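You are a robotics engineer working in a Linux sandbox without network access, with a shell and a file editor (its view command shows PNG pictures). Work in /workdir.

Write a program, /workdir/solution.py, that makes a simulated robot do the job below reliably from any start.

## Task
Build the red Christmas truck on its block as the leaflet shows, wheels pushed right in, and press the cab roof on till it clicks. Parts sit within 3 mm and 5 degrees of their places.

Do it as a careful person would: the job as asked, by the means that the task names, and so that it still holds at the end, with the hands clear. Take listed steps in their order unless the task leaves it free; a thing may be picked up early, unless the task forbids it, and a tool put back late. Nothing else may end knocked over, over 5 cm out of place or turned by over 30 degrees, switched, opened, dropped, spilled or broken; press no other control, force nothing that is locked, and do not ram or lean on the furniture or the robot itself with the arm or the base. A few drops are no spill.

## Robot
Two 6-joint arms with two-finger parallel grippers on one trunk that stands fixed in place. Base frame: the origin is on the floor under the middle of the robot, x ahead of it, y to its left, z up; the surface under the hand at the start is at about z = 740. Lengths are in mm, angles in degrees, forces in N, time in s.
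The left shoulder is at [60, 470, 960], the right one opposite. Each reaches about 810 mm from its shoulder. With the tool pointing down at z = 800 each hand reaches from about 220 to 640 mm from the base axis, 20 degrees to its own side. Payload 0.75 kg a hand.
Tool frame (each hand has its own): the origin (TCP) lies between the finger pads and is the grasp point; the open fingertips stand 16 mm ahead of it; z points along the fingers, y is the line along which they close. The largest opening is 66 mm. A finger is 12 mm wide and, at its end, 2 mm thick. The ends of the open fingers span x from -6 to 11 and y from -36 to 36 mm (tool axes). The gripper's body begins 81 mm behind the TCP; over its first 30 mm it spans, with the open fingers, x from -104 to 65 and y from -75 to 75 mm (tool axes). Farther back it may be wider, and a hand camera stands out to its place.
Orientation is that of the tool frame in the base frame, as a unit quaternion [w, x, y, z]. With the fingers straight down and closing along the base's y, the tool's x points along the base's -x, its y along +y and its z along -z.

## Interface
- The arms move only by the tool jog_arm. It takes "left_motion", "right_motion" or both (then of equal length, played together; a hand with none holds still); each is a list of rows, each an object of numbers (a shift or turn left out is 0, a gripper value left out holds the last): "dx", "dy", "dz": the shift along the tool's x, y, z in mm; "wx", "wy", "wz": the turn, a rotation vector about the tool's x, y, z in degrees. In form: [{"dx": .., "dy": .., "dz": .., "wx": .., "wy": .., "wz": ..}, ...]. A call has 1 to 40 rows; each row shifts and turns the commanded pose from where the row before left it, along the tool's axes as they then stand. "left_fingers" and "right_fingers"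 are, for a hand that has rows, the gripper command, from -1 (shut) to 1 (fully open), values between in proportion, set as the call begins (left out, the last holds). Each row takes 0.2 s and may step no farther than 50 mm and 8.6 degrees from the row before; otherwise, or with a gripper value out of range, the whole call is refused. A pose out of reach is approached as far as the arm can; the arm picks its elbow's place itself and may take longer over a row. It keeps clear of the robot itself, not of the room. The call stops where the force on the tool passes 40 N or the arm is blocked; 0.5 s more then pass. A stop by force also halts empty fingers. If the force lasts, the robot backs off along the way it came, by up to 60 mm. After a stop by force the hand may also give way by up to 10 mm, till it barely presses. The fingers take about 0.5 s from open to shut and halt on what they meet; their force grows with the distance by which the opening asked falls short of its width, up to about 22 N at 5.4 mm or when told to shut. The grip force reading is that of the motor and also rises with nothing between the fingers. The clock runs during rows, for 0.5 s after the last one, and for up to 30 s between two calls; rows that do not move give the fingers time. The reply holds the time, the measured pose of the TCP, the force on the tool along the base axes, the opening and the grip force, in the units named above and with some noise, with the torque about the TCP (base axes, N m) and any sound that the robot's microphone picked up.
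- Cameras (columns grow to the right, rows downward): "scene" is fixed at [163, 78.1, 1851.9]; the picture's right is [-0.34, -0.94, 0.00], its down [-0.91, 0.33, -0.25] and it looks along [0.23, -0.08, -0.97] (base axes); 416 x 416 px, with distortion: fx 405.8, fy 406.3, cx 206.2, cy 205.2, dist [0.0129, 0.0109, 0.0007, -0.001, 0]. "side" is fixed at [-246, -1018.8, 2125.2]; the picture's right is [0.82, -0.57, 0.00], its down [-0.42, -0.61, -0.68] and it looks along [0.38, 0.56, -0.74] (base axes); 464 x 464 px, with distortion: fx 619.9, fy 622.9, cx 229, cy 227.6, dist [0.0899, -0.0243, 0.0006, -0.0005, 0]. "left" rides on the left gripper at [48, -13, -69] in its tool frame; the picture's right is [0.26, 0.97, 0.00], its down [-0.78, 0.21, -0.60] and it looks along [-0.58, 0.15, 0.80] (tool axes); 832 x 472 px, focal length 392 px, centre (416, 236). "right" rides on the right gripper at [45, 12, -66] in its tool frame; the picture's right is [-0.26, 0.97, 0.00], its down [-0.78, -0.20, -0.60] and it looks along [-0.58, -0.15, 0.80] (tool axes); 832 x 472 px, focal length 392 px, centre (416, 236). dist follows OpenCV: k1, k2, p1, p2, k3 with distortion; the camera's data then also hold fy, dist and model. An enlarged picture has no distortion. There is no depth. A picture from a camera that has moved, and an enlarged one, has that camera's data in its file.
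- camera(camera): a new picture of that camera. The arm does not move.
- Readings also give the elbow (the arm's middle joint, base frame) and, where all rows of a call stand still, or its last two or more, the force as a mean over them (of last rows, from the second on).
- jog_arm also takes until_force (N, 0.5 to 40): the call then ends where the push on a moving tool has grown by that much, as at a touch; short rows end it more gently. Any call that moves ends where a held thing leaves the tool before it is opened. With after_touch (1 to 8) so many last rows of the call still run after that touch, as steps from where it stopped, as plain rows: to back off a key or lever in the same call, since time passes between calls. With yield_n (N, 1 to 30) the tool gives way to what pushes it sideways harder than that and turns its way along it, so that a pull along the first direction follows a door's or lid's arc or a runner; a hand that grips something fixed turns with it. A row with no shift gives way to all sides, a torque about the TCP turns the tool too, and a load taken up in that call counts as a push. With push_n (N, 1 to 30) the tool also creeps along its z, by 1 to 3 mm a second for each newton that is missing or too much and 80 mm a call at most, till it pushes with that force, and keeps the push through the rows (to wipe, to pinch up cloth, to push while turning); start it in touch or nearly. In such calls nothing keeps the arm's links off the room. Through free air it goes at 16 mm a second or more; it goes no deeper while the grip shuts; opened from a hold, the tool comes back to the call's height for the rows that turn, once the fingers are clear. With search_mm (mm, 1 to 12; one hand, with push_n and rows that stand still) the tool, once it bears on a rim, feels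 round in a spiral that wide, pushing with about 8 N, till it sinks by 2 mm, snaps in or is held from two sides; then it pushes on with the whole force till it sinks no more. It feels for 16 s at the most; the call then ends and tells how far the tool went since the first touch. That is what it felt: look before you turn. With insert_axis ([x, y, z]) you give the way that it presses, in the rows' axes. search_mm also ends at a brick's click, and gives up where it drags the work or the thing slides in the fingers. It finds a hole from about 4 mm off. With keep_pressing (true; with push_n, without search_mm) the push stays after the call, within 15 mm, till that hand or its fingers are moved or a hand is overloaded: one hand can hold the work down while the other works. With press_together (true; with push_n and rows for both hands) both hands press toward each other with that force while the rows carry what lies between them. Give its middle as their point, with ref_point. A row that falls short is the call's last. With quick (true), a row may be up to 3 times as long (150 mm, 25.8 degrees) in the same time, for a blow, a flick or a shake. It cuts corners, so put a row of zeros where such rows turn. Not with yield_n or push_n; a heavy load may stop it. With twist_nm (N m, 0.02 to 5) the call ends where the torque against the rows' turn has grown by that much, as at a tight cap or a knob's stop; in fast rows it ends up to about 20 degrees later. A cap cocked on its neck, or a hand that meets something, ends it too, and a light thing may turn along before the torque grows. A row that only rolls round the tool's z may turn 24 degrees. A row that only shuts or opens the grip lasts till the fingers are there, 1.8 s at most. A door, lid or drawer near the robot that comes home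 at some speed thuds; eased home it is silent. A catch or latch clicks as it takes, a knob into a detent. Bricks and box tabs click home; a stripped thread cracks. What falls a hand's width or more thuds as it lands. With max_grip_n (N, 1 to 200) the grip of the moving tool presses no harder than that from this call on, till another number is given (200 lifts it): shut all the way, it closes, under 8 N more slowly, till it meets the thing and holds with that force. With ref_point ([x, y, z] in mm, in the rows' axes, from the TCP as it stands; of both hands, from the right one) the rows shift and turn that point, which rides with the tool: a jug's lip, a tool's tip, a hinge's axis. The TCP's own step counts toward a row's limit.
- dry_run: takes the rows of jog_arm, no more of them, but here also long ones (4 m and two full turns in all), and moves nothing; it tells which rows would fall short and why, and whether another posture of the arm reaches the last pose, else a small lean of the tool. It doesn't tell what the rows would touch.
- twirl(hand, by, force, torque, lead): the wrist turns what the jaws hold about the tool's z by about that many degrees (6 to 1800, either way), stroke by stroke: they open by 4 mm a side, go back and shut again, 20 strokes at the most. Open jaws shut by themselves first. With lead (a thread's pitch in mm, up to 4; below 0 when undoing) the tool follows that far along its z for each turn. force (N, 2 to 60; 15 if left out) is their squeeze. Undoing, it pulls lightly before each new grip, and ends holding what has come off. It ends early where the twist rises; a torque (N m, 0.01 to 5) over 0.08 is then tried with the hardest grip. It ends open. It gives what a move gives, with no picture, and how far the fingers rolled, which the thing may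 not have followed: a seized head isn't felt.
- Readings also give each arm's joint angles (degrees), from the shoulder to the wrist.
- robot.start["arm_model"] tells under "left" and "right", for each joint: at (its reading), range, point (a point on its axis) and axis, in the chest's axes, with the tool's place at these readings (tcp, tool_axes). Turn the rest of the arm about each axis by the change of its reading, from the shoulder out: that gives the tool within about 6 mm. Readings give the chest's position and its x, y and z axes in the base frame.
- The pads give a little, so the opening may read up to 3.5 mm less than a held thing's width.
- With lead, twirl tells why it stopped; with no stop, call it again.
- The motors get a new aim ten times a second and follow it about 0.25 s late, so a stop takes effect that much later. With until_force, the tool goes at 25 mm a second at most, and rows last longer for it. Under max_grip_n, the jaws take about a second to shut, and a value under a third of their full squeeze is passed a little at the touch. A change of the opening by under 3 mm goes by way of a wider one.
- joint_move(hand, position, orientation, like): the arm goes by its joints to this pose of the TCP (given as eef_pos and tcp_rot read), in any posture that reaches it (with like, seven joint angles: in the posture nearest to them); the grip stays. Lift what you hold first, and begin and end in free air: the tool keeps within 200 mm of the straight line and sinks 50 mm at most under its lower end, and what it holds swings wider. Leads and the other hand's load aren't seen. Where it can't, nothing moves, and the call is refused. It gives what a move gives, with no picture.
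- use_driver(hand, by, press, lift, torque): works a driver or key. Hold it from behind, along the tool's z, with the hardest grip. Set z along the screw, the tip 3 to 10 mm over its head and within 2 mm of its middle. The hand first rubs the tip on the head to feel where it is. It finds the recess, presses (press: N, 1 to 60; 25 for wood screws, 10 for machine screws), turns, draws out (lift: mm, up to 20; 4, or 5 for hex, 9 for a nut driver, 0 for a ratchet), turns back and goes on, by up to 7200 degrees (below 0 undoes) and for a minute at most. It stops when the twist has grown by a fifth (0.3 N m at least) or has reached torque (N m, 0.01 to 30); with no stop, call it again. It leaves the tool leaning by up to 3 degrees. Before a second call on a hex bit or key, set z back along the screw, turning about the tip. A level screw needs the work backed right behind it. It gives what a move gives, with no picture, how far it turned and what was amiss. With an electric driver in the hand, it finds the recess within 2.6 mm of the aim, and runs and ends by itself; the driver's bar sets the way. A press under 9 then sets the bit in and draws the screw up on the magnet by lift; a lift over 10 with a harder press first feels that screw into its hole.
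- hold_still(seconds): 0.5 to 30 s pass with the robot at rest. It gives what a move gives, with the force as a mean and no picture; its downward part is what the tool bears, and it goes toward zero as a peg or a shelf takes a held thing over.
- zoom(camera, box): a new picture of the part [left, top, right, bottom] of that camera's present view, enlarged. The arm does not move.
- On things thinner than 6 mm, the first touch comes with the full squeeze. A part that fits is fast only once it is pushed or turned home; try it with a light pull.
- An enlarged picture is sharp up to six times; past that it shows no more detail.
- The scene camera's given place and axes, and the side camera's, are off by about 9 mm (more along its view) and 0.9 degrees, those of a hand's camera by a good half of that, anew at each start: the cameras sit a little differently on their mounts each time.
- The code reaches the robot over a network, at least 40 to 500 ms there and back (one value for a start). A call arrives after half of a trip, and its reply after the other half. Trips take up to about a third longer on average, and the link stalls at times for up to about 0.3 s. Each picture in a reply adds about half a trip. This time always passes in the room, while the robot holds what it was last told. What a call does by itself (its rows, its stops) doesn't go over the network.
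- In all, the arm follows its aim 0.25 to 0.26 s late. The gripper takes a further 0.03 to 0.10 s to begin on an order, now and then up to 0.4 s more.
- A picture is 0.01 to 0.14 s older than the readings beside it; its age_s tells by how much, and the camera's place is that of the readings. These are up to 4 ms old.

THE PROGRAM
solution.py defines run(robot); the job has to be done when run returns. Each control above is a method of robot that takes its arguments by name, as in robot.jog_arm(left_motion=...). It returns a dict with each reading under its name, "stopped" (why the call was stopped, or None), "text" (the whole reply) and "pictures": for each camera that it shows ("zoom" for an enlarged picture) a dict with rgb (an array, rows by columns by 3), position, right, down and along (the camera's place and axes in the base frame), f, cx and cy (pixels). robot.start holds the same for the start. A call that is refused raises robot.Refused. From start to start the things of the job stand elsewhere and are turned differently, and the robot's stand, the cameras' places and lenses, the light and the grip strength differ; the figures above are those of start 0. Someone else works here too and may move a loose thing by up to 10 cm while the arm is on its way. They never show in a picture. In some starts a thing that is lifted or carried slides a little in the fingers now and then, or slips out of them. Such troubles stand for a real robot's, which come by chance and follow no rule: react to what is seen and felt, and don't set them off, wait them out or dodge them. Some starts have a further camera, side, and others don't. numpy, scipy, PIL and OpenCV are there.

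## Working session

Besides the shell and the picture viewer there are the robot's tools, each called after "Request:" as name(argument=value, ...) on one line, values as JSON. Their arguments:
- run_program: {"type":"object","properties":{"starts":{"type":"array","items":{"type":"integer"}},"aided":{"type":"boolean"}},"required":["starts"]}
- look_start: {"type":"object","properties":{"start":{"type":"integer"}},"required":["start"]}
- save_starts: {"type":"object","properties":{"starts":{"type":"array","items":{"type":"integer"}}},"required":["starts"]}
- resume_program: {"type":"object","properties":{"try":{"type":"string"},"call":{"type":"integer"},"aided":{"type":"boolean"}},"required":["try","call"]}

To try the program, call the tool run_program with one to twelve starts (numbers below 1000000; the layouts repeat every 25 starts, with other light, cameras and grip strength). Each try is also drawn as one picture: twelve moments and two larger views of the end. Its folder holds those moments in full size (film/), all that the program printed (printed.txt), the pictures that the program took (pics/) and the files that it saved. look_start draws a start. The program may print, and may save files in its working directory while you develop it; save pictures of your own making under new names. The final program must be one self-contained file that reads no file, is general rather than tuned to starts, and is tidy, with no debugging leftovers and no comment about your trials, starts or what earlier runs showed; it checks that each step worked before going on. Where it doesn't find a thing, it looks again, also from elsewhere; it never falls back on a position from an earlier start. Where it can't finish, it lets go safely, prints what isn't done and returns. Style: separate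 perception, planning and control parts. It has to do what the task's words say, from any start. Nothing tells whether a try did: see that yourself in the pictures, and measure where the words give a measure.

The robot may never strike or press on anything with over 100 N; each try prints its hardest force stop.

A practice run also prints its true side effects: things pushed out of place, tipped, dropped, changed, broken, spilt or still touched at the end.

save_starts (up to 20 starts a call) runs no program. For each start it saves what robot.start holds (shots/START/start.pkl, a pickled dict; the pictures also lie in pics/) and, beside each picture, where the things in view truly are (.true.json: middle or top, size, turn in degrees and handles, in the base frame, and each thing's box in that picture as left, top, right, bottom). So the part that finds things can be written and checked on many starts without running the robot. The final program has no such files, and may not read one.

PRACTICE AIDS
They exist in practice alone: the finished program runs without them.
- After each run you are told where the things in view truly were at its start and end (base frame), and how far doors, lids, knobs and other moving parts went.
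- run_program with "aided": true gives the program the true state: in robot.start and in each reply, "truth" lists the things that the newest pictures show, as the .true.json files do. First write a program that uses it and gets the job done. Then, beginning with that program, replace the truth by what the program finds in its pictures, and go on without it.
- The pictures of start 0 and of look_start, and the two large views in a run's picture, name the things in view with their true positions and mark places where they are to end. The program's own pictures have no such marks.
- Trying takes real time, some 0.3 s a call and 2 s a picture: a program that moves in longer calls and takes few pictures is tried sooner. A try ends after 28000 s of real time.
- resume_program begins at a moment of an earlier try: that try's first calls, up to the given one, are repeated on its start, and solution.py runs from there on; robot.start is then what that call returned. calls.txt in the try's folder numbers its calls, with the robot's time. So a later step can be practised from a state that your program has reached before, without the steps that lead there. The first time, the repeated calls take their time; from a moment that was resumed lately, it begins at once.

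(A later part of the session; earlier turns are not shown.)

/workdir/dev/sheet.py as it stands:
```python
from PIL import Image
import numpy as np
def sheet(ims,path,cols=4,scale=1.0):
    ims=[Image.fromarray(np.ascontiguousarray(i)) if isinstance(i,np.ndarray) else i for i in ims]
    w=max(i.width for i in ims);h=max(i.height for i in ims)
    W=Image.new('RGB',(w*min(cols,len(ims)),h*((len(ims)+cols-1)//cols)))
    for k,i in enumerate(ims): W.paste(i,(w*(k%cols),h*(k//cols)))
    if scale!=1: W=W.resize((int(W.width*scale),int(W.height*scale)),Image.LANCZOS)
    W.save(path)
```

```bash
cd /workdir && cat src/28_kinds.py && cat src/42_eyes.py
```

```text
PAD = np.array([3.9, 0, 13])
WIDEST = 66.0
DECK = 36.0
LEANS = tuple(range(-70, 71, 10))
FINE_LEANS = tuple(range(-65, 66, 5))
ALL_ROUND = tuple(range(-180, 180, 15))
FRAIL = 8
SKEWS, ASKEW = (-5, 0, 5), (0, -10, 10, -20, 20, -32, 32)


def pinches(points, closing, width, leans=LEANS, skews=(0,), cost=0.0, up=Z, depth=0.0):
    """Ways to grip across `closing` at these points: (tool pose in the part, width, cost).

    The tool comes from `up`, leans about the closing line and is skewed out of square with it.
    The point lies `depth` behind the pads.
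    """
    out = []
    for point, lean, skew, side in itertools.product(points, leans, skews, (1, -1)):
        z = rot(lean * closing) @ -up
        tool = pose(point, np.stack([np.cross(side * closing, z), side * closing, z], 1))
        out.append((tool @ turn(skew * X) @ pose(depth * Z - PAD), width, cost + 0.25 * abs(skew)))
    return out


class Kind:
    """One sort of part: its shape, the turns that leave it the same, its grips and its rests.

    `grips` has a row for each way to hold it and a column for each of those turns. A thin part
    squares itself up between the pads, so `takes` adds columns in which it is taken askew. A
    rest is the part's own direction that points up, with a cost for putting it down like that.
    `button` is where a fingertip may press it home. A frail grip serves only to turn it over.
    `lookalike` is a turn after which it is easily taken for the same. Let go with `tipped`
    pointing up, it falls upright.
    """

    def __init__(self, name, shape, axis, folds, grips, rests, button, askew=(0,), lookalike=None, tipped=None):
        self.name, self.shape, self.axis, self.rests, self.button = name, shape, axis, rests, button
        self.lookalike, self.tipped = lookalike, tipped
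        self.is_round = folds > 2
        self.guides = ([shape.high * axis] if axis is Y else
                       [(0.7 * x, 0.5 * y, shape.low[2]) for x, y, _ in (shape.low, shape.high)])
        self.twins = np.array([turn(axis * 360 * k / folds) for k in range(folds)])
        tools, self.widths, self.costs = (np.array(column) for column in zip(*grips))
        self.grips = self.twins @ tools[:, None]
        self.takes = np.hstack([self.grips @ pose(PAD, rot(skew * X)) @ pose(-PAD) for skew in askew])
        self.take_costs = np.repeat(np.interp(np.abs(askew), (0, 20, 32), (0, 8, 40)), folds)


def wheel_kind():
    grips = pinches([(0, -8.5, 0)], X, 46, leans=range(-90, 91, 10), depth=3)
    grips += pinches([(0, -6.5, 0)], X, 46, leans=range(-90, -19, 10), cost=3)
    grips = [(tool, width, cost + 4 * abs(tool[1, 2] - 0.4)) for tool, width, cost in grips]
    return Kind("wheel", wheel_shape(), Y, 24, grips, [(Z, 2), (Y, 0)], (0, -15, 0))


def hood_kind():
    grips = (pinches([(-28, 0, 19)], Y, 50, cost=1)
             + pinches([(0, 0, 27.5)], Y, 49, leans=(-10, 0, 10), cost=7))
    return Kind("hood", hood_shape(), Z, 2, grips, [(Z, 0)], (0, 0, 37.5), (0, -10, 10))


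def cab_kind():
    grips = (pinches([(0, 0, 55)], X, 56, leans=ALL_ROUND)
             + pinches([(0, y, 55) for y in (-22, 22)], X, 56, cost=3)
             + pinches([(0, 0, 22)], X, 56, leans=ALL_ROUND, cost=FRAIL)
             + pinches([(0, 0, 78)], Y, 8, leans=(40, 45, 50, 55, 60), cost=3 * FRAIL))
    return Kind("cab", cab_shape(), Z, 2, grips, [(Z, 0), (Y, 2)], (0, 0, 80), (0, -10, 10))


def roof_kind():
    grips = (pinches([(0, 0, 8)], X, 57.4, leans=ALL_ROUND)
             + pinches([(0, 25, 8)], X, 57.4, leans=ALL_ROUND, cost=3)
             + pinches([(20, 0, 7)], Z, 14, up=X, cost=FRAIL))
    return Kind("roof", roof_shape(), Z, 2, grips, [(Z, 0)], (0, 0, 14), tipped=unit((0, 3, 1)))


def plate_kind(name, shape):
    half, top = shape.high[1:]
    grips = pinches([(0, 0, top - 6)], Y, 2 * half, skews=(-10, 0, 10), cost=1)
    for y in (7 - half, 0, half - 7):
        grips += pinches([(0, y, top - 5)], X, 5.8, leans=FINE_LEANS, skews=SKEWS, cost=abs(y) / 20)
    for side in (1, -1):
        grips += pinches([(3.8 * side, 0, top - 5)], Y, 2 * half, leans=side * np.arange(45, 91, 5), cost=3)
        grips += pinches([(3.8 * side, y, top / 2) for y in (-15, 0, 15)], Z, top, leans=range(-40, 41, 10),
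                         up=side * X, cost=FRAIL)
    return Kind(name, shape, Z, 1, grips, [(X, 0), (-X, 0), (Z, 2)], (0, 0, top))


def bed_side_kind():
    grips = (pinches([(0, -15, 5)], X, 62.5, leans=range(-180, 180, 10), cost=FRAIL)
             + pinches([(x, 0, 17) for x in (-40, 40)], Z, 34, leans=ALL_ROUND, up=Y, cost=2))
    for out in rot(np.outer((0, -30, 30, -50, 50), Y)) @ Z:
        grips += pinches([31 * out + (0, -17, -10)], out, 6.5, leans=range(-50, 51, 10), up=-Y, cost=FRAIL)
    for x in (-50, -38, 0, 38, 50):
        grips += pinches([(x, 0, 26 if x else 30)], Y, 13.8, leans=FINE_LEANS, skews=SKEWS,
                         cost=(x / 45) ** 2)
    return Kind("bed side", bed_side_shape(), Z, 1, grips, [(Z, 0), (-Y, 0)], (0, 0, 34), ASKEW,
                tipped=unit((0, 1, 1.1)))


def rail_kind():
    grips = (pinches([(x, 5.8, 31.7) for x in (-42, 42)], X, 9.6, leans=range(-70, -19, 5), cost=FRAIL, depth=1.2)
             + pinches([(x, 5.8, 1.9) for x in (-42, 42)], X, 9.6, leans=range(-150, -119, 10), cost=FRAIL, depth=2)
             + pinches([(x, 0.5, 17.5) for x in (-26, 0, 26)], Z, 22.7, up=Y, cost=1)
             + pinches([(42, 0, 25)], Y, 11.6, leans=FINE_LEANS, skews=SKEWS, cost=1))
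    for x in (0, 26):
        grips += pinches([(x, 0, 24)], Y, 5.8, leans=FINE_LEANS, skews=SKEWS, cost=x / 50)
    return Kind("stake rail", rail_shape(), Z, 2, grips, [(Z, 2), (Y, 0), (-Z, 9)], (0, 0, 29), ASKEW,
                pose(35 * Z, rot(180 * X)))


def tree_kind():
    grips = (pinches([(0, 0, 50)], X, 33, leans=range(0, 151, 10), depth=5)
             + pinches([(0, 0, 74)], X, 25, leans=range(0, 121, 10), depth=5, cost=1)
             + pinches([(0, 0, 11)], X, 21.6, leans=range(70, 151, 10), depth=3, cost=2 * FRAIL))
    return Kind("tree", tree_shape(), Z, 24, grips, [(Z, 0), (unit((1, 0, -0.114)), 4)], None)


KINDS = (WHEEL, CAB, HOOD, ROOF, GRILLE, BED_SIDE, TAILGATE, TREE, RAIL) = (
    wheel_kind(), cab_kind(), hood_kind(), roof_kind(), plate_kind("grille", grille_shape()),
    bed_side_kind(), plate_kind("tailgate", tailgate_shape()), tree_kind(), rail_kind())
PRESS_FORCES = {WHEEL: 6, ROOF: 14}
WEIGHTS = {CAB: 2.6, HOOD: 0.9, ROOF: 0.5, BED_SIDE: 0.4}
HOLDERS = {GRILLE: [pose((-25, 245, 2))], TAILGATE: [pose((45, 260, 2))],
           RAIL: [pose((100, y, 16)) for y in (195, -195)], TREE: [pose((130, y, 2)) for y in (265, -265)]}
CHOCKS, CHOCK_WIDTH = np.array([(x, 135, 4.6) for x in (-155, -115, -75, -35)]), 6.7


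class Seat(Frame):
    """A part's place on the truck. The part goes in along `way`, guided for the last `depth`."""

    def __init__(self, name, kind, local, chassis, depth, on=None):
        super().__init__(local, chassis)
        self.name, self.kind, self.depth, self.on = name, kind, depth, on
        self.on_host = None if on is None else inv(on.local) @ local
        self.part, self.is_done, self.has_clicked = None, False, False
        self.presses = self.rejections = 0

    @property
    def way(self):
        return self.pose[:3, :3] @ (Y if self.kind is WHEEL else -Z)

    def expect_sliding(self):
        """The part has been let go or pressed, so it may be anywhere between where it was and home."""
        part, (proud, _, turned) = self.part, self.misfit(self.part.pose)
        home = min(self.pose @ self.kind.twins, key=lambda twin: gap(twin, part.pose)[1])
        part.pose = pose(-0.3 * max(proud, 0) * self.way) @ home
        slide = np.r_[self.way @ part.pose[:3, :3], 0, 0, 0] * (0.8 + 0.4 * abs(proud))
        part.spread = part.spread + np.outer(slide, slide)
        part.loosen(0.6, 0.3, 1 + 0.7 * turned, 1)

    def misfit(self, where):
        """For a part at this pose: how far it stands proud, how far aside, and how far turned."""
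        local, middle = inv(self.pose) @ where, self.kind.shape.middle
        offset = apply(where, middle) - apply(self.pose, middle)
        if self.kind.is_round:
            turned = angle(local[:3, :3] @ self.kind.axis, self.kind.axis)
        else:
            turned = norm(rotvec(local @ self.kind.twins), axis=1).min()
        return -offset @ self.way, norm(np.cross(offset, self.way)), turned

    def holds(self, where):
        """Whether a part at this pose has entered it, if only part of the way."""
        proud, beside, turned = self.misfit(where)
        return -3 < proud < self.depth - 1.5 and beside < 4 and turned < 12


def truck_seats(chassis):
    """The seats in the order of the leaflet."""
    sides = (("left", 1, rot(180 * Z)), ("right", -1, np.eye(3)))
    wheels = [Seat(f"{end} {name} wheel", WHEEL, pose((x, 42 * sign, -9), facing), chassis, 22)
              for end, x, order in (("front", -82, 1), ("rear", 72, -1)) for name, sign, facing in sides[::order]]
    cab = Seat("cab", CAB, pose((-17, 0, 0)), chassis, 12)
    beds = [Seat(f"{name} bed side", BED_SIDE, pose((72, 35 * sign, 0), facing), chassis, 12)
            for name, sign, facing in sides]
    return [*wheels, cab, Seat("hood", HOOD, pose((-82, 0, 0)), chassis, 12),
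            Seat("roof", ROOF, pose((-17, 0, 72)), chassis, 8, on=cab),
            Seat("grille", GRILLE, pose((-122, 0, -10)), chassis, 10), *beds,
            Seat("tailgate", TAILGATE, pose((122, 0, -10)), chassis, 10),
            Seat("rear tree", TREE, pose((98, 0, -9)), chassis, 9),
            Seat("front tree", TREE, pose((46, 0, -9)), chassis, 9),
            *[Seat(f"{name} stake rail", RAIL, bed.local @ pose(32.2 * Z), chassis, 13.5, on=bed)
              for (name, _, _), bed in zip(sides, beds)]]


def find_slide(world, views, distances):
    """Finds out whether the board has slid on the table, by about one of these distances."""
    before, best, found = world.bench.local, 0.55, None
    marks = [world.board] + [body for body in world.things if body.rides_on(world.chassis)]
    for distance in distances:
        for across in (distance, distance / 4):
            spread = (across, across, 1, 0.05, 0.05, min(across / 5, 3))
            fit = Fit(views, marks, world.scenery, {world.bench: spread}).search(2500).refine()
        if fit.support(world.board)[0] > best:
            best, found = fit.support(world.board)[0] + 0.03, levelled(world.bench.local @ inv(before))
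        world.bench.local = before
    if found is not None:
        world.shift_bench(found)


def tell_from_lookalike(views, part, scenery):
    """Turns a part over if it then explains clearly more of the views."""
    if isinstance(part, Part) and part.kind.lookalike is not None:
        before = edges_explained(views, part, scenery)
        part.relabel(part.kind.lookalike)
        if edges_explained(views, part, scenery) < before + 12:
            part.relabel(part.kind.lookalike)


def find_mount(hand):
    """Finds how the camera sits on the hand, from where the open fingers show in its pictures.

    Returns that pose, and in how many of the pictures both fingers agree with it.
    """
    fingers = [Body("finger", finger_shape(side), pose(side * hand.opening / 2 * Y)) for side in (1, -1)]
    for finger in fingers:
        finger.shape.keep_edges(finger.shape.edges[:, 2] > -35)
    found, known = [], (hand.camera.local - hand.given_mount)[:3, 3]
    for guess, wide in ((known, 0.3), (known, 1), (0 * known, 1.5), (0 * known, 2.5)):
        tool = Frame(pose(guess))
        camera = Frame(hand.given_mount, tool)
        views = [View(picture, camera) for picture in hand.finger_pictures]
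        Fit(views, fingers, fingers, {tool: (4 * wide, 3 * wide, 5 * wide, 0.3, 0.3, 0.3)}).search(2500)
        tool.local = pose(tool.local[:3, 3])
        fit = Fit(views, fingers, fingers, {tool: (2, 1.5, 3, 0.3, 0.3, 0.3)}).search().refine((10, 6, 3, 3))
        found.append((np.prod([fit.support(finger)[0] for finger in fingers]), camera.pose, fit))
    _, mount, fit = max(found, key=lambda candidate: candidate[0])
    doubtful = {outline.view for outline in fit.outlines if outline.residuals(1.0)[1].mean() < 0.62}
    return mount, len(fit.views) - len(doubtful)


class Eyes:
    """Keeps the world up to date from the pictures of the hands' cameras."""

    GOOD_MATCH, FEWEST_POINTS = 0.42, 20

    def __init__(self, robot, world):
        self.robot, self.world = robot, world
        self.last_view, self.surprises = None, 0

    def look(self, hand, subject=None, reply=None):
        """Fits the hand and the things near it to a new picture. Tells whether the subject showed."""
        world, model = self.world, hand.model
        picture = (reply or self.robot.camera(camera=hand.side))["pictures"][hand.side]
        if hand.opening > WIDEST - 0.5 and hand.mount_checks < 3:
            hand.finger_pictures = hand.finger_pictures[-5:] + [picture]
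            mount, hand.mount_checks = find_mount(hand)
            hand.remount(mount)
        model.trim = np.eye(4)
        hand.place()
        self.last_view = View(picture, hand.camera)
        views = [self.last_view]
        spread = 2 * model.uncertainty(hand.joints)
        self.surprises = self.surprises + 1 if self._find_hand(views, hand, spread) < 0.5 else 0
        if self.surprises:
            hand.place()
            if self.surprises > 2 or world.chassis.doubt > 1.5:
                find_slide(world, views, (8,))
            spread = spread + np.diag([4, 4, 4, 0, 0, 0])
            self._find_hand(views, hand, spread)
        near = [world.chassis] + [part for part in world.parts if part.seat or part is subject
                                  or norm((part.middle - hand.tool.pose[:3, 3])[:2]) < 150]
        near = [body for body in near if self._find(views, body, body is subject)]
        self.fit = fit = Fit(views, [world.board, *near], world.scenery,
                             {hand.tool: spread, **{body: body.spread for body in near}})
        fit.refine((6, 3))
        for k, body in enumerate(near, 1):
            body.match = fit.support(body)[0]
            if body.match > self.GOOD_MATCH:
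                body.spread = fit.covariance[6 * k:6 * k + 6, 6 * k:6 * k + 6]
            more = 1 if body.match > self.GOOD_MATCH else 4
            body.loosen(*more * np.array((0.2, 0.01, 0.01, 0.1) if body is world.chassis else [0.2] * 4))
        world.chassis.local = levelled(world.chassis.local, DECK)
        model.learn(hand.joints, hand.tool.local,
                    np.linalg.inv(fit.covariance[:6, :6]) - np.linalg.inv(spread))
        self.last_view.freeze(world.arms)
        return subject in near and subject.match > self.GOOD_MATCH

    def _find_hand(self, views, hand, spread):
        world = self.world
        marks = [world.board] + [body for body in (world.chassis, *world.parts) if body is not hand.held]
        if np.trace(spread[:3, :3]) > 4:
            Fit(views, marks, world.scenery, {hand.tool: spread}).search(1500 if hand.model.sightings else 6000)
            Fit(views, marks, world.scenery, {hand.tool: 0.2 * spread}).search().refine()
        fit = Fit(views, [world.board], world.scenery, {hand.tool: spread}).refine((6,), most=400)
        match, count = fit.support()
        return match if count > 2 * self.FEWEST_POINTS else 1

    def _find(self, views, body, persist):
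        """Tells whether a body is in view; one whose place is in doubt is brought onto its edges."""
        scenery = self.world.scenery
        riders = [other for other in self.world.things if other.rides_on(body)]
        body.match = None
        if sum(len(Outline(views[0], rider, scenery, 100)) for rider in riders) < self.FEWEST_POINTS:
            return False
        if body.doubt < 0.8 and not persist:
            return True
        body.match, found, before = 0, None, body.local
        tries = [(1, 0), (8, 0), (50, 0)][:3 if persist else 1]
        if persist and any(body is hand.held for hand in self.world.hands):
            tries += [(8, side * swung) for swung in range(15, 91, 15) for side in (1, -1)]
        for wider, swung in tries:
            body.local = pose(PAD, rot(swung * Y)) @ pose(-PAD) @ before
            fit = Fit(views, riders, scenery, {body: wider * body.spread})
            searched = wider > 1 or body.doubt >= 0.8
            if searched:
                fit.search(500 if wider == 1 else 2500)
            match, count = fit.refine((6, 3), most=300).support()
            if count >= self.FEWEST_POINTS and match > max(body.match + 1.8 / np.sqrt(count), 0.6 * bool(swung)):
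                body.match, found = match, searched and (body.local, wider * body.spread)
            body.local = before
            if body.match > (0.62 if wider < 50 else 0.48):
                break
        if found and body.match > self.GOOD_MATCH:
            body.local, body.spread = found
            tell_from_lookalike(views, body, scenery)
        return body.match > self.GOOD_MATCH
```

```bash
cd /workdir && cat dev/show.py; ls runs/034_start125 | head -5; grep -n -i "no longer" runs/034_start125/printed.txt; grep -n "tree" runs/034_start125/log.txt | head -70
```

```text
import sys,glob,os
sys.path.insert(0,'/workdir/dev')
from sheet import sheet
from PIL import Image
if os.path.exists('/tmp/a.png'): os.remove('/tmp/a.png')
d=sys.argv[1]; sc=float(sys.argv[2]); ims=[Image.open(glob.glob(f'/workdir/runs/{d}/L{int(n):03}_*')[0]) for n in sys.argv[3:]]
sheet(ims,'/tmp/a.png',2 if sc>.55 else 3,sc)
L001_survey.jpg
L002_get_ready.jpg
L003_get_ready.jpg
L004_view.jpg
L005_pick.jpg
2:At the rear tree: the tree is no longer where it was.
3:At the rear tree: the tree is no longer where it was.
4:At the rear tree: the tree is no longer where it was.
5:At the rear tree: the tree is no longer where it was.
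6:At the rear tree: the tree is no longer where it was.
263:1061.8 INSPECT L127 3s tree [ 272. -290. 8.] up[-0.9 -0.5 -0.1] 0.82 -> tree [ 272. -290. 8.] up[-0.9 -0.4 -0.1] 0.81
266:1081.0 INSPECT L131 3s tree [174. 385. 9.] up[-0.8 0.6 -0.1] 0.67 -> tree [174. 384. 9.] up[-1. 0.1 -0.1] 0.65
267:1081.0 == rear tree 0.7s tree [174. 384. 9.] cost 8 l w25 tilt70 gaze35 skew15 spare14 at[ 1. -5. 72.] short0/0
270:1093.3 MISHAP the tree is no longer where it was
273:1101.9 SURVEY L134 1s lost [] new ['tree? [174. 384. 10.] up[-0.7 0.7 -0.1] 0.75'] lacks []
276:1116.9 INSPECT L138 2s tree [174. 385. 9.] up[-0.7 0.7 -0.1] 0.66 -> tree [173. 385. 9.] up[-0.5 0.9 -0.1] 0.68
277:1116.9 == rear tree 0.6s tree [173. 385. 9.] cost 8 l w25 tilt70 gaze35 skew15 spare13 at[ 1. -5. 72.] short0/0
281:1136.1 MISHAP the tree is no longer where it was
284:1144.6 SURVEY L142 1s lost [] new ['tree? [174. 384. 11.] up[-0.7 0.7 -0.1] 0.76'] lacks []
287:1159.7 INSPECT L146 3s tree [174. 385. 9.] up[-0.7 0.8 -0.1] 0.65 -> tree [173. 385. 9.] up[-0.5 0.9 -0.1] 0.67
288:1159.7 == rear tree 0.6s tree [173. 385. 9.] cost 8 l w25 tilt70 gaze35 skew15 spare13 at[ 1. -5. 72.] short0/0
292:1179.2 MISHAP the tree is no longer where it was
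295:1187.8 SURVEY L150 1s lost [] new ['tree? [174. 384. 11.] up[-0.2 -1. -0.1] 0.77'] lacks []
298:1202.7 INSPECT L154 2s tree [173. 385. 9.] up[-0.2 -1. -0.1] 0.70 -> tree [174. 385. 9.] up[-0.3 -1. -0.1] 0.68
299:1202.7 == rear tree 0.6s tree [174. 385. 9.] cost 8 l w25 tilt70 gaze35 skew15 spare14 at[ 1. -5. 72.] short0/0
303:1221.7 MISHAP the tree is no longer where it was
306:1230.3 SURVEY L158 1s lost [] new ['tree? [174. 384. 11.] up[-0.3 -1. -0.1] 0.77'] lacks []
309:1245.9 INSPECT L162 3s tree [173. 385. 10.] up[-0.2 -1. -0.1] 0.68 -> tree [174. 385. 9.] up[-1. 0.2 -0.1] 0.67
310:1245.9 == rear tree 0.7s tree [174. 385. 9.] cost 7 l w25 tilt70 gaze35 skew15 spare14 at[ 1. -5. 72.] short0/0
314:1265.6 MISHAP the tree is no longer where it was
317:1274.1 SURVEY L166 1s lost [] new ['tree? [174. 384. 11.] up[-0.3 -1. -0.1] 0.78'] lacks []
320:1289.4 INSPECT L170 3s tree [174. 385. 9.] up[-0.2 -1. -0.1] 0.69 -> tree [174. 385. 9.] up[-0.1 -1. -0.1] 0.69
321:1289.4 == rear tree 0.7s tree [174. 385. 9.] cost 9 l w25 tilt70 gaze35 skew15 spare14 at[ 1. -5. 72.] short0/0
339:1373.0  misfit check rear tree [0.5 0.3 0.2]
341:1373.0 == front tree 0.7s tree [ 272. -290. 8.] cost 18 r w33 tilt33 gaze9 skew0 spare27 at[-4. 0. 53.]
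350:1415.5 == front tree 0.1s tree [ -11. -228. 17.] cost 7 r w25 tilt70 gaze35 skew15 spare19 at[-1. 5. 72.] short0/0
369:1498.2  misfit check front tree [0.9 0.1 0.2]
445:1813.2  misfit check rear tree [0.3 0.4 0.1]
447:1816.6  misfit check front tree [0.4 0.2 0. ]
```

```bash
cd /workdir && python dev/show.py 034_start125 0.7 133 141; cat src/60_control.py
```

```text
# ======================================================================================
# Control
# ======================================================================================

class Mishap(Exception):
    """A step went wrong; the message tells how."""


def sag_and_friction(chain, joints):
    """By how much each joint's command must lead it to bear the arm, and how much more to move it."""
    waist, shoulder, elbow = joints[:3] * RAD
    tool = chain.forward(joints)
    outward = tool[:2, 2] @ (np.cos(waist), np.sin(waist))
    on_elbow = 3.38 * np.sin(shoulder + elbow) + 0.75 * outward
    on_shoulder = 5.85 * np.sin(shoulder) + on_elbow
    on_wrist = chain.axes(joints)[1][3:] @ np.cross(tool[:3, 2], Z)
    return (np.r_[0, -0.166 * on_shoulder, -0.14 * on_elbow, on_wrist * (0.58, 0.15, 0)],
            np.array([0.1, 0.2 + 0.08 * abs(on_shoulder), 0.24, 0.03, 0.03, 0.06]))


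class Arm:
    """Moves one hand so that its soft joints end up where they are wanted."""

    FAR_OFF = 9
    ROW, STILL = ("dx", "dy", "dz", "wx", "wy", "wz"), {"dx": 0.0}
    GIVE = 1 / np.array([43, 265, 227, 78, 90, 10.4]) / RAD

    def __init__(self, robot, world, hand):
        self.robot, self.world, self.hand = robot, world, hand
        self.reply = robot.start
        self.aim, self.aim_is_known = None, False
        self.extra_lead, self.trim = np.zeros((2, 6)), np.zeros(6)
        self.wanted, self.sense = hand.joints, np.zeros(6)
        self.heard_click = self.is_shut = False

    def _give(self, joints, force, point=(0, 0, 0)):
        """The lead of each joint with which a point of the tool exerts this force."""
        force = force @ self.hand.model.forward(joints)[:3, :3]
        jacobian = self.hand.chain.jacobian(joints)
        return self.GIVE * (force @ jacobian[:3] / RAD + np.cross(point, force) @ jacobian[3:]) / 1000

    def _lead(self, joints, sense):
        sag, friction = sag_and_friction(self.hand.chain, joints)
        if self.hand.held:
            load = self._give(joints, WEIGHTS.get(self.hand.held.kind, 0.2) * Z)
            sag, friction = sag + load, friction + np.abs(load) * (0, 0.55, 0.2, 0, 0, 0)
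        falling, rising = self.extra_lead
        return sag + sense * friction + (rising + falling) / 2 + sense * (rising - falling) / 2

    def take(self, reply):
        self.reply = reply
        for hand in self.world.hands:
            hand.take(reply)
        for sound in re.findall(r"snap|click|pop", " ".join(re.findall(r"heard:.*", reply["text"]))):
            self.heard_click = sound != "pop"
        if reply["stopped"]:
            self.aim_is_known, self.wanted = False, self.hand.joints
            raise Mishap(f"the {self.hand.side} arm was stopped: {reply['stopped']}")

    def _anchor(self):
        """Rows are relative, so the robot's commanded pose is first set to a known one."""
        hand = self.hand
        self.aim = hand.chain.forward(hand.joints + self._lead(hand.joints, 0))
        quaternion = np.roll(Rotation.from_matrix(self.aim[:3, :3]).as_quat(), 1)
        try:
            reply = self.robot.joint_move(hand=hand.side, position=self.aim[:3, 3].tolist(),
                                          orientation=quaternion.tolist(),
                                          like=list(self.reply[f"{hand.side}_joint angles"]))
            self.aim_is_known = not reply["stopped"]
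        except self.robot.Refused:
            pass

    def _rows(self, commands):
        for target in self.hand.chain.forward(np.array(commands)):
            distance, turning = gap(self.aim, target)
            for left in range(int(max(distance / 46, turning / 8.3)) + 1, 0, -1):
                twist = twist_between(self.aim, target) / left
                twist = np.r_[twist[:3].round(1), twist[3:].round(2)]
                self.aim = twisted(self.aim, twist)
                yield dict(zip(self.ROW, twist.tolist()))

    def _jog(self, rows, opening=None, **options):
        side = self.hand.side
        if opening is not None:
            self.is_shut = opening == 0
            options[f"{side}_fingers"] = float(np.clip(2 * opening / WIDEST - 1, -1, 1))
        for first in range(0, len(rows), 40):
            self.take(self.robot.jog_arm(**{f"{side}_motion": rows[first:first + 40]}, **options))

    def rows_through(self, postures, exact=False, start=None):
        """The rows that run through these joint readings, one to a row.

        The first row takes up the friction and the last one lets some of it go. The robot ignores
        what is left of an aim below a millimetre, so an exact move shakes the roll all along,
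        which makes it work each aim out afresh.
        """
        if not self.aim_is_known:
            self._anchor()
        postures = np.vstack([self.hand.joints if start is None else start, postures])
        senses = np.clip(np.diff(postures, axis=0) / 0.01, -1, 1)
        self.wanted, self.sense = postures[-1], senses[-1]
        commands = [joints + self._lead(joints, sense) for joints, sense in zip(postures, [senses[0], *senses])]
        commands += commands[-1:] * (round(np.interp(self.wanted[2], (25, 50), (9, 3))) if exact else 1)
        commands += [self.wanted + self._lead(self.wanted, (0.7, 0.5, 0.7, 1, 1, 1) * self.sense)]
        commands = np.array(commands) + self.trim
        if exact:
            commands[:-1, 5] += 1.3 * (-1) ** np.arange(len(commands) - 1)
        return list(self._rows(commands))

    def follow(self, postures, opening=None, free=True, exact=False, start=None):
        """Runs through these joint readings. A free move refines the leads."""
        if free:
            self.trim = np.zeros(6)
        self._jog(self.rows_through(postures, exact, start), opening)
        if free and self.miss() > self.FAR_OFF:
            self.aim_is_known = False
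        elif free and exact:
            miss = np.clip(self.wanted - self.hand.joints, -0.4, 0.4)
            share = (0.3 + 0.15 * np.outer((-1, 1), self.sense)) * np.abs(self.sense)
            self.extra_lead = np.clip(self.extra_lead + share * miss, -0.25, 0.25)

    def miss(self):
        return gap(self.hand.model.forward(self.wanted), self.hand.tool.pose)[0]

    def travel(self, route, opening=None):
        """Follows a planned route at a brisk pace that eases off at both ends."""
        fine = np.vstack([np.linspace(a, b, int(np.abs(b - a).max()) + 2)
                          for a, b in zip(route, route[1:])])
        tools = self.hand.chain.forward(fine)
        twists = twist_between(tools[:-1], tools[1:])
        run = np.r_[0, np.cumsum(np.maximum(norm(twists[:, :3], axis=1) / 34, norm(twists[:, 3:], axis=1) / 7))]
        pace = np.ones(int(run[-1]) + 3)
        pace[[0, -1]] = 0.4
        marks = np.cumsum(pace) * run[-1] / pace.sum()
        self.follow(np.stack([np.interp(marks, run, column) for column in fine.T], 1), opening)

    def postures(self, tools):
        if np.ndim(tools) == 3:
            return np.array([self.postures(tool) for tool in tools])
        joints, spare = self.hand.model.inverse(tools, ease=True)
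        if spare < -1:
            raise Mishap(f"the {self.hand.side} arm can't reach")
        return joints

    def line(self, goal, step=10, opening=None, free=True, exact=False):
        """Moves the tool straight to a pose."""
        here = self.hand.tool.pose
        distance, turning = gap(here, goal)
        count = int(max(distance / step, turning / (0.5 * step))) + 1
        self.follow(self.postures([blend(here, goal, (k + 1) / count) for k in range(count)]),
                    opening, free, exact)

    def land(self, goal, way, points):
        """Brings these points of the tool in line with their goals, as seen along `way`.

        Short run-ups set the joints' friction; the wrist, which has none, trims what is left.
        """
        hand = self.hand
        joints, back = self.postures([goal, pose(-3 * way) @ goal])
        least = (0.15, 0.15, 0.15, 0.3, 0.3, 0.5)
        run_up = np.where(joints > back, 1, -1) * np.maximum(np.abs(joints - back), least)
        self.wanted = joints

        def miss():
            offset = apply(hand.tool.pose, points) - apply(goal, points)
            return offset - np.outer(offset @ way, way)

        for _ in range(3):
            self.follow([joints - run_up, joints - 1.2 * run_up, joints - run_up / 2, joints], exact=True)
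            if norm(miss(), axis=1).max() < 1.2 and abs(self.lag(way)) < 1.5:
                break
        for _ in range(2):
            if norm(miss(), axis=1).max() > 0.3:
                nudged = hand.model.forward(hand.joints + 0.1 * np.eye(6)[3:])
                slopes = (apply_all(nudged, points) - apply(hand.tool.pose, points)) / 0.1
                slopes = (slopes - 0.7 * (slopes @ way)[..., None] * way).reshape(3, -1)
                self.trim[3:] -= np.linalg.solve(slopes @ slopes.T + 0.6 * np.eye(3), slopes @ miss().ravel())
                self.follow([joints], free=False, exact=True, start=joints - 0.006 * np.sign(run_up))

    def lag(self, way):
        return (self.hand.model.forward(self.wanted) - self.hand.tool.pose)[:3, 3] @ way

    def creep(self, goal, lag=4, exact=False):
        """Goes on to a pose in short stages. Tells whether it got there without being held up."""
        start = self.hand.model.forward(self.wanted)
        distance, way = gap(start, goal)[0], unit(goal[:3, 3] - start[:3, 3])
        stages = int(distance / 10) + 1
        rows = int(distance / stages / (1.1 if exact else 2.5)) + 1
        for shares in np.linspace(0, 1, rows * stages + 1)[1:].reshape(stages, rows):
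            self.follow(self.postures([blend(start, goal, share) for share in shares]),
                        free=False, exact=exact, start=self.wanted)
            if self.lag(way) > lag and not exact:
                self.follow([self.wanted], free=False, exact=True, start=self.wanted - 0.01 * self.sense)
            if self.lag(way) > lag:
                return False
        return True

    def push(self, force, point):
        """Leans on what a point of the tool touches, through the give of the joints, and eases off."""
        joints = self.hand.joints
        lead = self._give(joints, force, point)
        self.follow([joints + share * lead for share in (0.4, 0.8, 1)], free=False)
        self.relax()

    def bearing(self, tool, force):
        """The posture to ask for, so that the pads exert this force at this pose."""
        joints = self.postures(tool)
        return joints + self._give(joints, force, PAD)

    def relax(self):
        self.follow([self.hand.joints], free=False)

    def set_fingers(self, opening, rows=2, **options):
        self._jog([self.STILL] * rows, opening, **options)

    def grip(self):
        self.set_fingers(0, max_grip_n=8)
        self.set_fingers(0, 1, max_grip_n=200)


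def drag(arms, shift, force):
    """Both arms slide what they hold between them, each with about this force, in one even move."""
    count = int(np.clip(norm(shift) / 2.5, 4, 28))
    run = np.r_[0, 0, 0, (1 - np.cos(np.linspace(0.3, np.pi, count))) / 2, 1, 1, 1]
    effort = np.r_[0.3, 0.6, np.ones(count + 2), 0.5, 0]
    motions = {f"{arm.hand.side}_motion": arm.rows_through(
        [arm.bearing(pose(far * shift) @ arm.hand.tool.pose, hard * force) for far, hard in zip(run, effort)])
        for arm in arms}
    longest = max(map(len, motions.values()))
    reply = arms[0].robot.jog_arm(**{name: rows + [Arm.STILL] * (longest - len(rows))
                                     for name, rows in motions.items()})
    try:
        arms[0].take(reply)
    finally:
        arms[1].take(reply)
```

View /tmp/a.png

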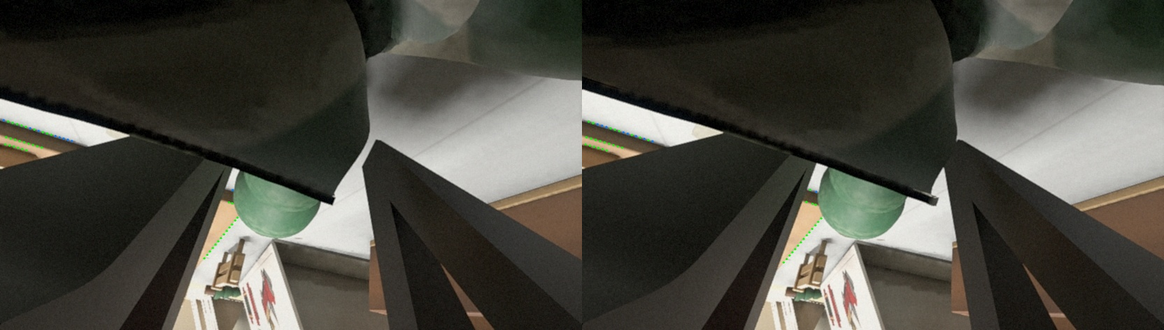

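```bash
cd /workdir && sed -n 260,340p runs/034_start125/log.txt | cut -c1-220
```

```text
1048.9 CK 468
1056.0  L124 inspect b0.82 t0.1 c0.00/0.5 
1061.8  L125 inspect b0.81 t0.5 c0.00/0.5 
1061.8 INSPECT L127 3s tree [ 272. -290. 8.] up[-0.9 -0.5 -0.1] 0.82 -> tree [ 272. -290. 8.] up[-0.9 -0.4 -0.1] 0.81
1076.3  L128 inspect b0.72 t0.4 c0.00/0.5 
1081.0  L129 inspect b0.71 t0.5 c0.00/0.5 
1081.0 INSPECT L131 3s tree [174. 385. 9.] up[-0.8 0.6 -0.1] 0.67 -> tree [174. 384. 9.] up[-1. 0.1 -0.1] 0.65
1081.0 == rear tree 0.7s tree [174. 384. 9.] cost 8 l w25 tilt70 gaze35 skew15 spare14 at[ 1. -5. 72.] short0/0
1090.4  L132 pick b0.68 t0.6 c0.00/0.5 True 0.58/1.1 [-0.5 0.3 0.2 0.4 0. -0. ]
1093.3  L133 pick b0.63 t0.3 c0.00/0.5 False 0.36/1.6 [-0. -0. 0. 0. 0. 0.]
1093.3 MISHAP the tree is no longer where it was
1096.4 CK 482
1101.9 BENCH [ 0. -0.2 0. ] [0. 0. 0.] [ 0.1 -0.1 0. ]
1101.9 SURVEY L134 1s lost [] new ['tree? [174. 384. 10.] up[-0.7 0.7 -0.1] 0.75'] lacks []
1112.2  L135 inspect b0.72 t0.3 c0.00/2.9 
1116.9  L136 inspect b0.72 t0.3 c0.00/2.9 
1116.9 INSPECT L138 2s tree [174. 385. 9.] up[-0.7 0.7 -0.1] 0.66 -> tree [173. 385. 9.] up[-0.5 0.9 -0.1] 0.68
1116.9 == rear tree 0.6s tree [173. 385. 9.] cost 8 l w25 tilt70 gaze35 skew15 spare13 at[ 1. -5. 72.] short0/0
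1124.9  L139 view b0.81 t0.3 c0.72/0.4 True 0.72/0.4 [-0.2 0.1 0. 0. 0. -0.1]
1133.2  L140 pick b0.67 t0.3 c0.00/0.4 True 0.58/1.1 [-0. -0.2 -0.4 0. -0.4 -0.1]
1136.1  L141 pick b0.66 t0.2 c0.00/0.4 False 0.39/1.6 [-0. 0. 0. -0. -0. 0.]
1136.1 MISHAP the tree is no longer where it was
1139.2 CK 503
1144.6 BENCH [-0.1 -0. 0. ] [ 0. 0. -0.] [ 0. -0.1 0. ]
1144.6 SURVEY L142 1s lost [] new ['tree? [174. 384. 11.] up[-0.7 0.7 -0.1] 0.76'] lacks []
1155.0  L143 inspect b0.72 t0.1 c0.00/2.9 
1159.7  L144 inspect b0.68 t0.3 c0.00/2.9 
1159.7 INSPECT L146 3s tree [174. 385. 9.] up[-0.7 0.8 -0.1] 0.65 -> tree [173. 385. 9.] up[-0.5 0.9 -0.1] 0.67
1159.7 == rear tree 0.6s tree [173. 385. 9.] cost 8 l w25 tilt70 gaze35 skew15 spare13 at[ 1. -5. 72.] short0/0
1168.0  L147 view b0.81 t0.3 c0.73/0.4 True 0.73/0.4 [ 0. 0.1 0. 0. 0. -0. ]
1176.3  L148 pick b0.69 t0.2 c0.00/0.4 True 0.58/1.1 [ 0. -0.4 -0.6 0.1 -0.4 0. ]
1179.2  L149 pick b0.64 t0.1 c0.00/0.4 False 0.41/1.6 [-0. 0. 0. 0. -0. 0.]
1179.2 MISHAP the tree is no longer where it was
1182.3 CK 524
1187.8 BENCH [0. 0. 0.] [ 0. 0. -0.] [ 0.1 -0.1 0. ]
1187.8 SURVEY L150 1s lost [] new ['tree? [174. 384. 11.] up[-0.2 -1. -0.1] 0.77'] lacks []
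1198.0  L151 inspect b0.75 t0.3 c0.00/2.9 
1202.7  L152 inspect b0.73 t0.2 c0.00/2.9 
1202.7 INSPECT L154 2s tree [173. 385. 9.] up[-0.2 -1. -0.1] 0.70 -> tree [174. 385. 9.] up[-0.3 -1. -0.1] 0.68
1202.7 == rear tree 0.6s tree [174. 385. 9.] cost 8 l w25 tilt70 gaze35 skew15 spare14 at[ 1. -5. 72.] short0/0
1211.9  L155 view b0.81 t0.3 c0.77/0.4 True 0.77/0.4 [ 0.1 -0. 0. 0. 0. 0.1]
1218.8  L156 pick b0.68 t0.4 c0.00/0.4 True 0.59/1.1 [-0.3 0.4 -0.5 0.3 0.2 0.3]
1221.7  L157 pick b0.67 t0.1 c0.00/0.4 False 0.41/1.6 [ 0. -0. 0. -0. 0. 0.]
1221.7 MISHAP the tree is no longer where it was
1224.9 CK 545
1230.3 BENCH [0.1 0. 0. ] [0. 0. 0.] [ 0.1 -0.1 0. ]
1230.3 SURVEY L158 1s lost [] new ['tree? [174. 384. 11.] up[-0.3 -1. -0.1] 0.77'] lacks []
1241.2  L159 inspect b0.74 t0.3 c0.00/2.9 
1245.9  L160 inspect b0.73 t0.1 c0.00/2.9 
1245.9 INSPECT L162 3s tree [173. 385. 10.] up[-0.2 -1. -0.1] 0.68 -> tree [174. 385. 9.] up[-1. 0.2 -0.1] 0.67
1245.9 == rear tree 0.7s tree [174. 385. 9.] cost 7 l w25 tilt70 gaze35 skew15 spare14 at[ 1. -5. 72.] short0/0
1255.8  L163 view b0.81 t0.4 c0.78/0.4 True 0.78/0.4 [-0. 0.1 0. 0. 0. 0. ]
1262.7  L164 pick b0.69 t0.2 c0.00/0.4 True 0.56/1.1 [-0. 0.4 -0.4 0.4 0.1 -0.1]
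1265.6  L165 pick b0.69 t0.2 c0.00/0.4 False 0.34/1.6 [-0. -0. 0. -0. -0. -0.]
1265.6 MISHAP the tree is no longer where it was
1268.7 CK 566
1274.1 BENCH [-0. 0. 0.] [0. 0. 0.] [ 0.1 -0.1 0. ]
1274.1 SURVEY L166 1s lost [] new ['tree? [174. 384. 11.] up[-0.3 -1. -0.1] 0.78'] lacks []
1284.8  L167 inspect b0.74 t0.3 c0.00/2.9 
1289.4  L168 inspect b0.73 t0.3 c0.00/2.9 
1289.4 INSPECT L170 3s tree [174. 385. 9.] up[-0.2 -1. -0.1] 0.69 -> tree [174. 385. 9.] up[-0.1 -1. -0.1] 0.69
1289.4 == rear tree 0.7s tree [174. 385. 9.] cost 9 l w25 tilt70 gaze35 skew15 spare14 at[ 1. -5. 72.] short0/0
1299.3  L171 view b0.81 t1.5 c0.83/0.4 True 0.83/0.4 [ 0. -0. 0. 0. 0. -0.]
1306.5  L172 pick b0.70 t0.3 c0.00/0.4 True 0.59/1.1 [-0.4 -0. -0.8 0. 0.5 0.1]
1309.4  L173 pick b0.63 t0.2 c0.00/0.4 True 0.45/1.1 [-0.3 0.3 -0.6 -0. 0.7 -0.5]
1315.8  grip 23.5 [ 0.7 -0.3 -0. ]
1318.1  L174 watch b0.70 t0.6 c0.00/0.4 True 0.70/1.4 [-0.7 -0.9 0.1 -0.9 0.7 1.7]
1327.0  L175 watch b0.81 t0.3 c0.84/0.5 True 0.67/1.2 [-0.1 -0.1 0.1 -0.3 0.1 -0.6]
1333.0  L176 view b0.80 t0.4 c0.80/0.4 True 0.72/1.8 [ 0.1 -0.5 -0.1 0. 0. -0.1]
1340.1  creep True [ 0.4 -0.4 0.8]
1340.1  L177 watch b0.80 t0.1 c0.48/0.5 True 0.67/1.7 [-0.3 0.5 0.2 0.1 0. 0.3]
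1340.1  L178 watch b0.80 t0.5 c0.78/0.5 
1347.6  land [-0.2 -0.1 -0.1 -0.1 -0.2 0.1]
1350.9  creep True [ 0. -0.2 0.6]
1353.9  creep True [ 0.4 -0.1 1.8]
1353.9  peck True
1353.9  L179 watch b0.80 t0.1 c0.53/0.7 True 0.62/1.7 [-0.2 -0.2 0.3 -0.2 0.2 -0.2]
1353.9  L180 watch b0.80 t0.6 c0.77/0.7 
1373.0  L181 view b0.81 t0.2 c0.67/0.6 True 0.67/1.5 [-0. 0.2 0.4 -0.1 -0. -0.4]
1373.0  misfit check rear tree [0.5 0.3 0.2]
1373.0 CK 613
```

```bash
cd /workdir && grep -n "failed_grips" src/*.py dev/*.py && sed -n 1,250p src/35_world.py | sed -n '/^class Part/,/^class World/p' | head -80; sed -n '/^class World/,$p' src/35_world.py; cat dev/ck.py
```

```text
src/35_world.py:157:        self.failed_grips = []
src/50_planning.py:381:    for failed in part.failed_grips:
src/65_skills.py:112:        part.failed_grips.append(grip)
src/65_skills.py:131:        part.failed_grips.pop()
class Part(Movable):
    def __init__(self, kind, where):
        super().__init__(kind.name, kind.shape, where)
        self.kind = kind
        self.seat = None
        self.failed_grips = []
        self.is_doubtful, self.times_aside = False, 0

    def relabel(self, twin):
        """Turns its axes in a way that leaves the part the same."""
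        back = np.kron(np.eye(2), twin[:3, :3].T)
        self.local, self.spread = self.local @ twin, back @ self.spread @ back.T

    def settle_in_grip(self, grip):
        """The pads square it up and bring it midway between them."""
        self.local = pose(PAD, swing(self.local[:3, :3] @ grip[:3, 1], Y)) @ pose(-PAD) @ self.local
        self.local = pose(-apply(self.local @ grip, PAD) * Y) @ self.local
        self.spread = np.zeros((6, 6))

    def loosen_in_grip(self, shift, lean):
        pads = inv(self.local) @ pose(PAD)
        self.spread = self.spread + spread_about(pads[:3, 3], pads[:3, :3],
                                                 (shift, 0.5 * shift, shift, 0.7 * lean, lean, 0.4 * lean))


class World:
class World:
    """Everything in the frame of the board. What stays put when the board slides rides on `bench`."""

    def __init__(self, start):
        self.bench = Frame()
        self.table = Body("table", table_shape(), parent=self.bench)
        self.platform = Body("platform", platform_shape(), parent=self.bench)
        self.divider = Body("divider", divider_shape(), pose((-15, -348, -9)), self.bench)
        self.leaflet = Body("leaflet", leaflet_shape(), pose((375, 0, -9)), self.bench)
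        self.scene_camera = Frame(parent=self.bench)
        self.hands = [Hand(side, start, self.bench) for side in ("left", "right")]
        self.board = Body("board", board_shape())
        self.chassis = Movable("chassis", chassis_shape(), pose(DECK * Z))
        self.seats = truck_seats(self.chassis)
        self.parts = []
        self.needs_survey = True

    def place_robot(self, base):
        self.platform.local = base
        for hand in self.hands:
            hand.model.base = base
            hand.place()

    def seat_part(self, seat, part):
        part.attach(seat.parent)
        seat.part, part.seat, seat.presses, seat.has_clicked = part, seat, 0, False
        for other in self.seats:
            if other.on is seat:
                other.parent, other.local = part, other.on_host

    def unseat(self, part):
        if part.seat:
            part.seat.part, part.seat.is_done, part.seat = None, False, None
        part.attach(None)

    def forget(self, part):
        self.unseat(part)
        self.parts.remove(part)
        self.needs_survey = True

    def shift_bench(self, motion):
        """The board has slid, so that seen from it all else has moved like this."""
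        self.bench.local = motion @ self.bench.local
        for part in self.loose:
            if np.any(np.abs(part.middle[:2]) > self.board.shape.high[:2]):
                part.local = motion @ part.local
            part.loosen(1, 0.5, 1, 1)

    @property
    def loose(self):
        return [part for part in self.parts if part.parent is None]

    def lacks(self, kind):
        return sum(part.kind is kind for part in self.parts) < sum(seat.kind is kind for seat in self.seats)

    def jostle_truck(self, share=1.0):
        """After a touch the chassis may have shifted between its fences, and the parts on it."""
        self.chassis.loosen(1.2 * share, 0, 0, 1.3 * share)
        for part in self.parts:
            if part.seat:
                part.loosen(0.3 * share, 0, 0, 0.2 * share)

    @property
    def things(self):
        return [self.table, self.platform, self.board, self.divider, self.leaflet, self.chassis,
                *self.parts]

    @property
    def arms(self):
        return [body for hand in self.hands for body in hand.bodies]

    @property
    def scenery(self):
        return self.things + self.arms
# exec this, then J=ck('025_start27', n or None for last)
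import os,sys,glob
os.makedirs('/tmp/ck_start0',exist_ok=True); os.chdir('/tmp/ck_start0')
exec(compile(''.join(open(f).read() for f in sorted(glob.glob('/workdir/src/*.py')))+'\n'+open('/workdir/dev/hook.py').read(),'all.py','exec'))
def ck(run,n=None):
    N=sorted(int(f.split('ck')[-1][:-4]) for f in glob.glob(f'/workdir/runs/{run}/ck*.pkl')); n=N[-1] if n is None else min(N,key=lambda k:abs(k-n))
    J=load_state(f'/workdir/runs/{run}/ck{n}.pkl')
    for w in J.workers: w.planner=Planner(w.hand)
    for p in J.world.parts: p.times_aside=getattr(p,'times_aside',0)
    J.planners=[w.planner for w in J.workers]
    return J
```

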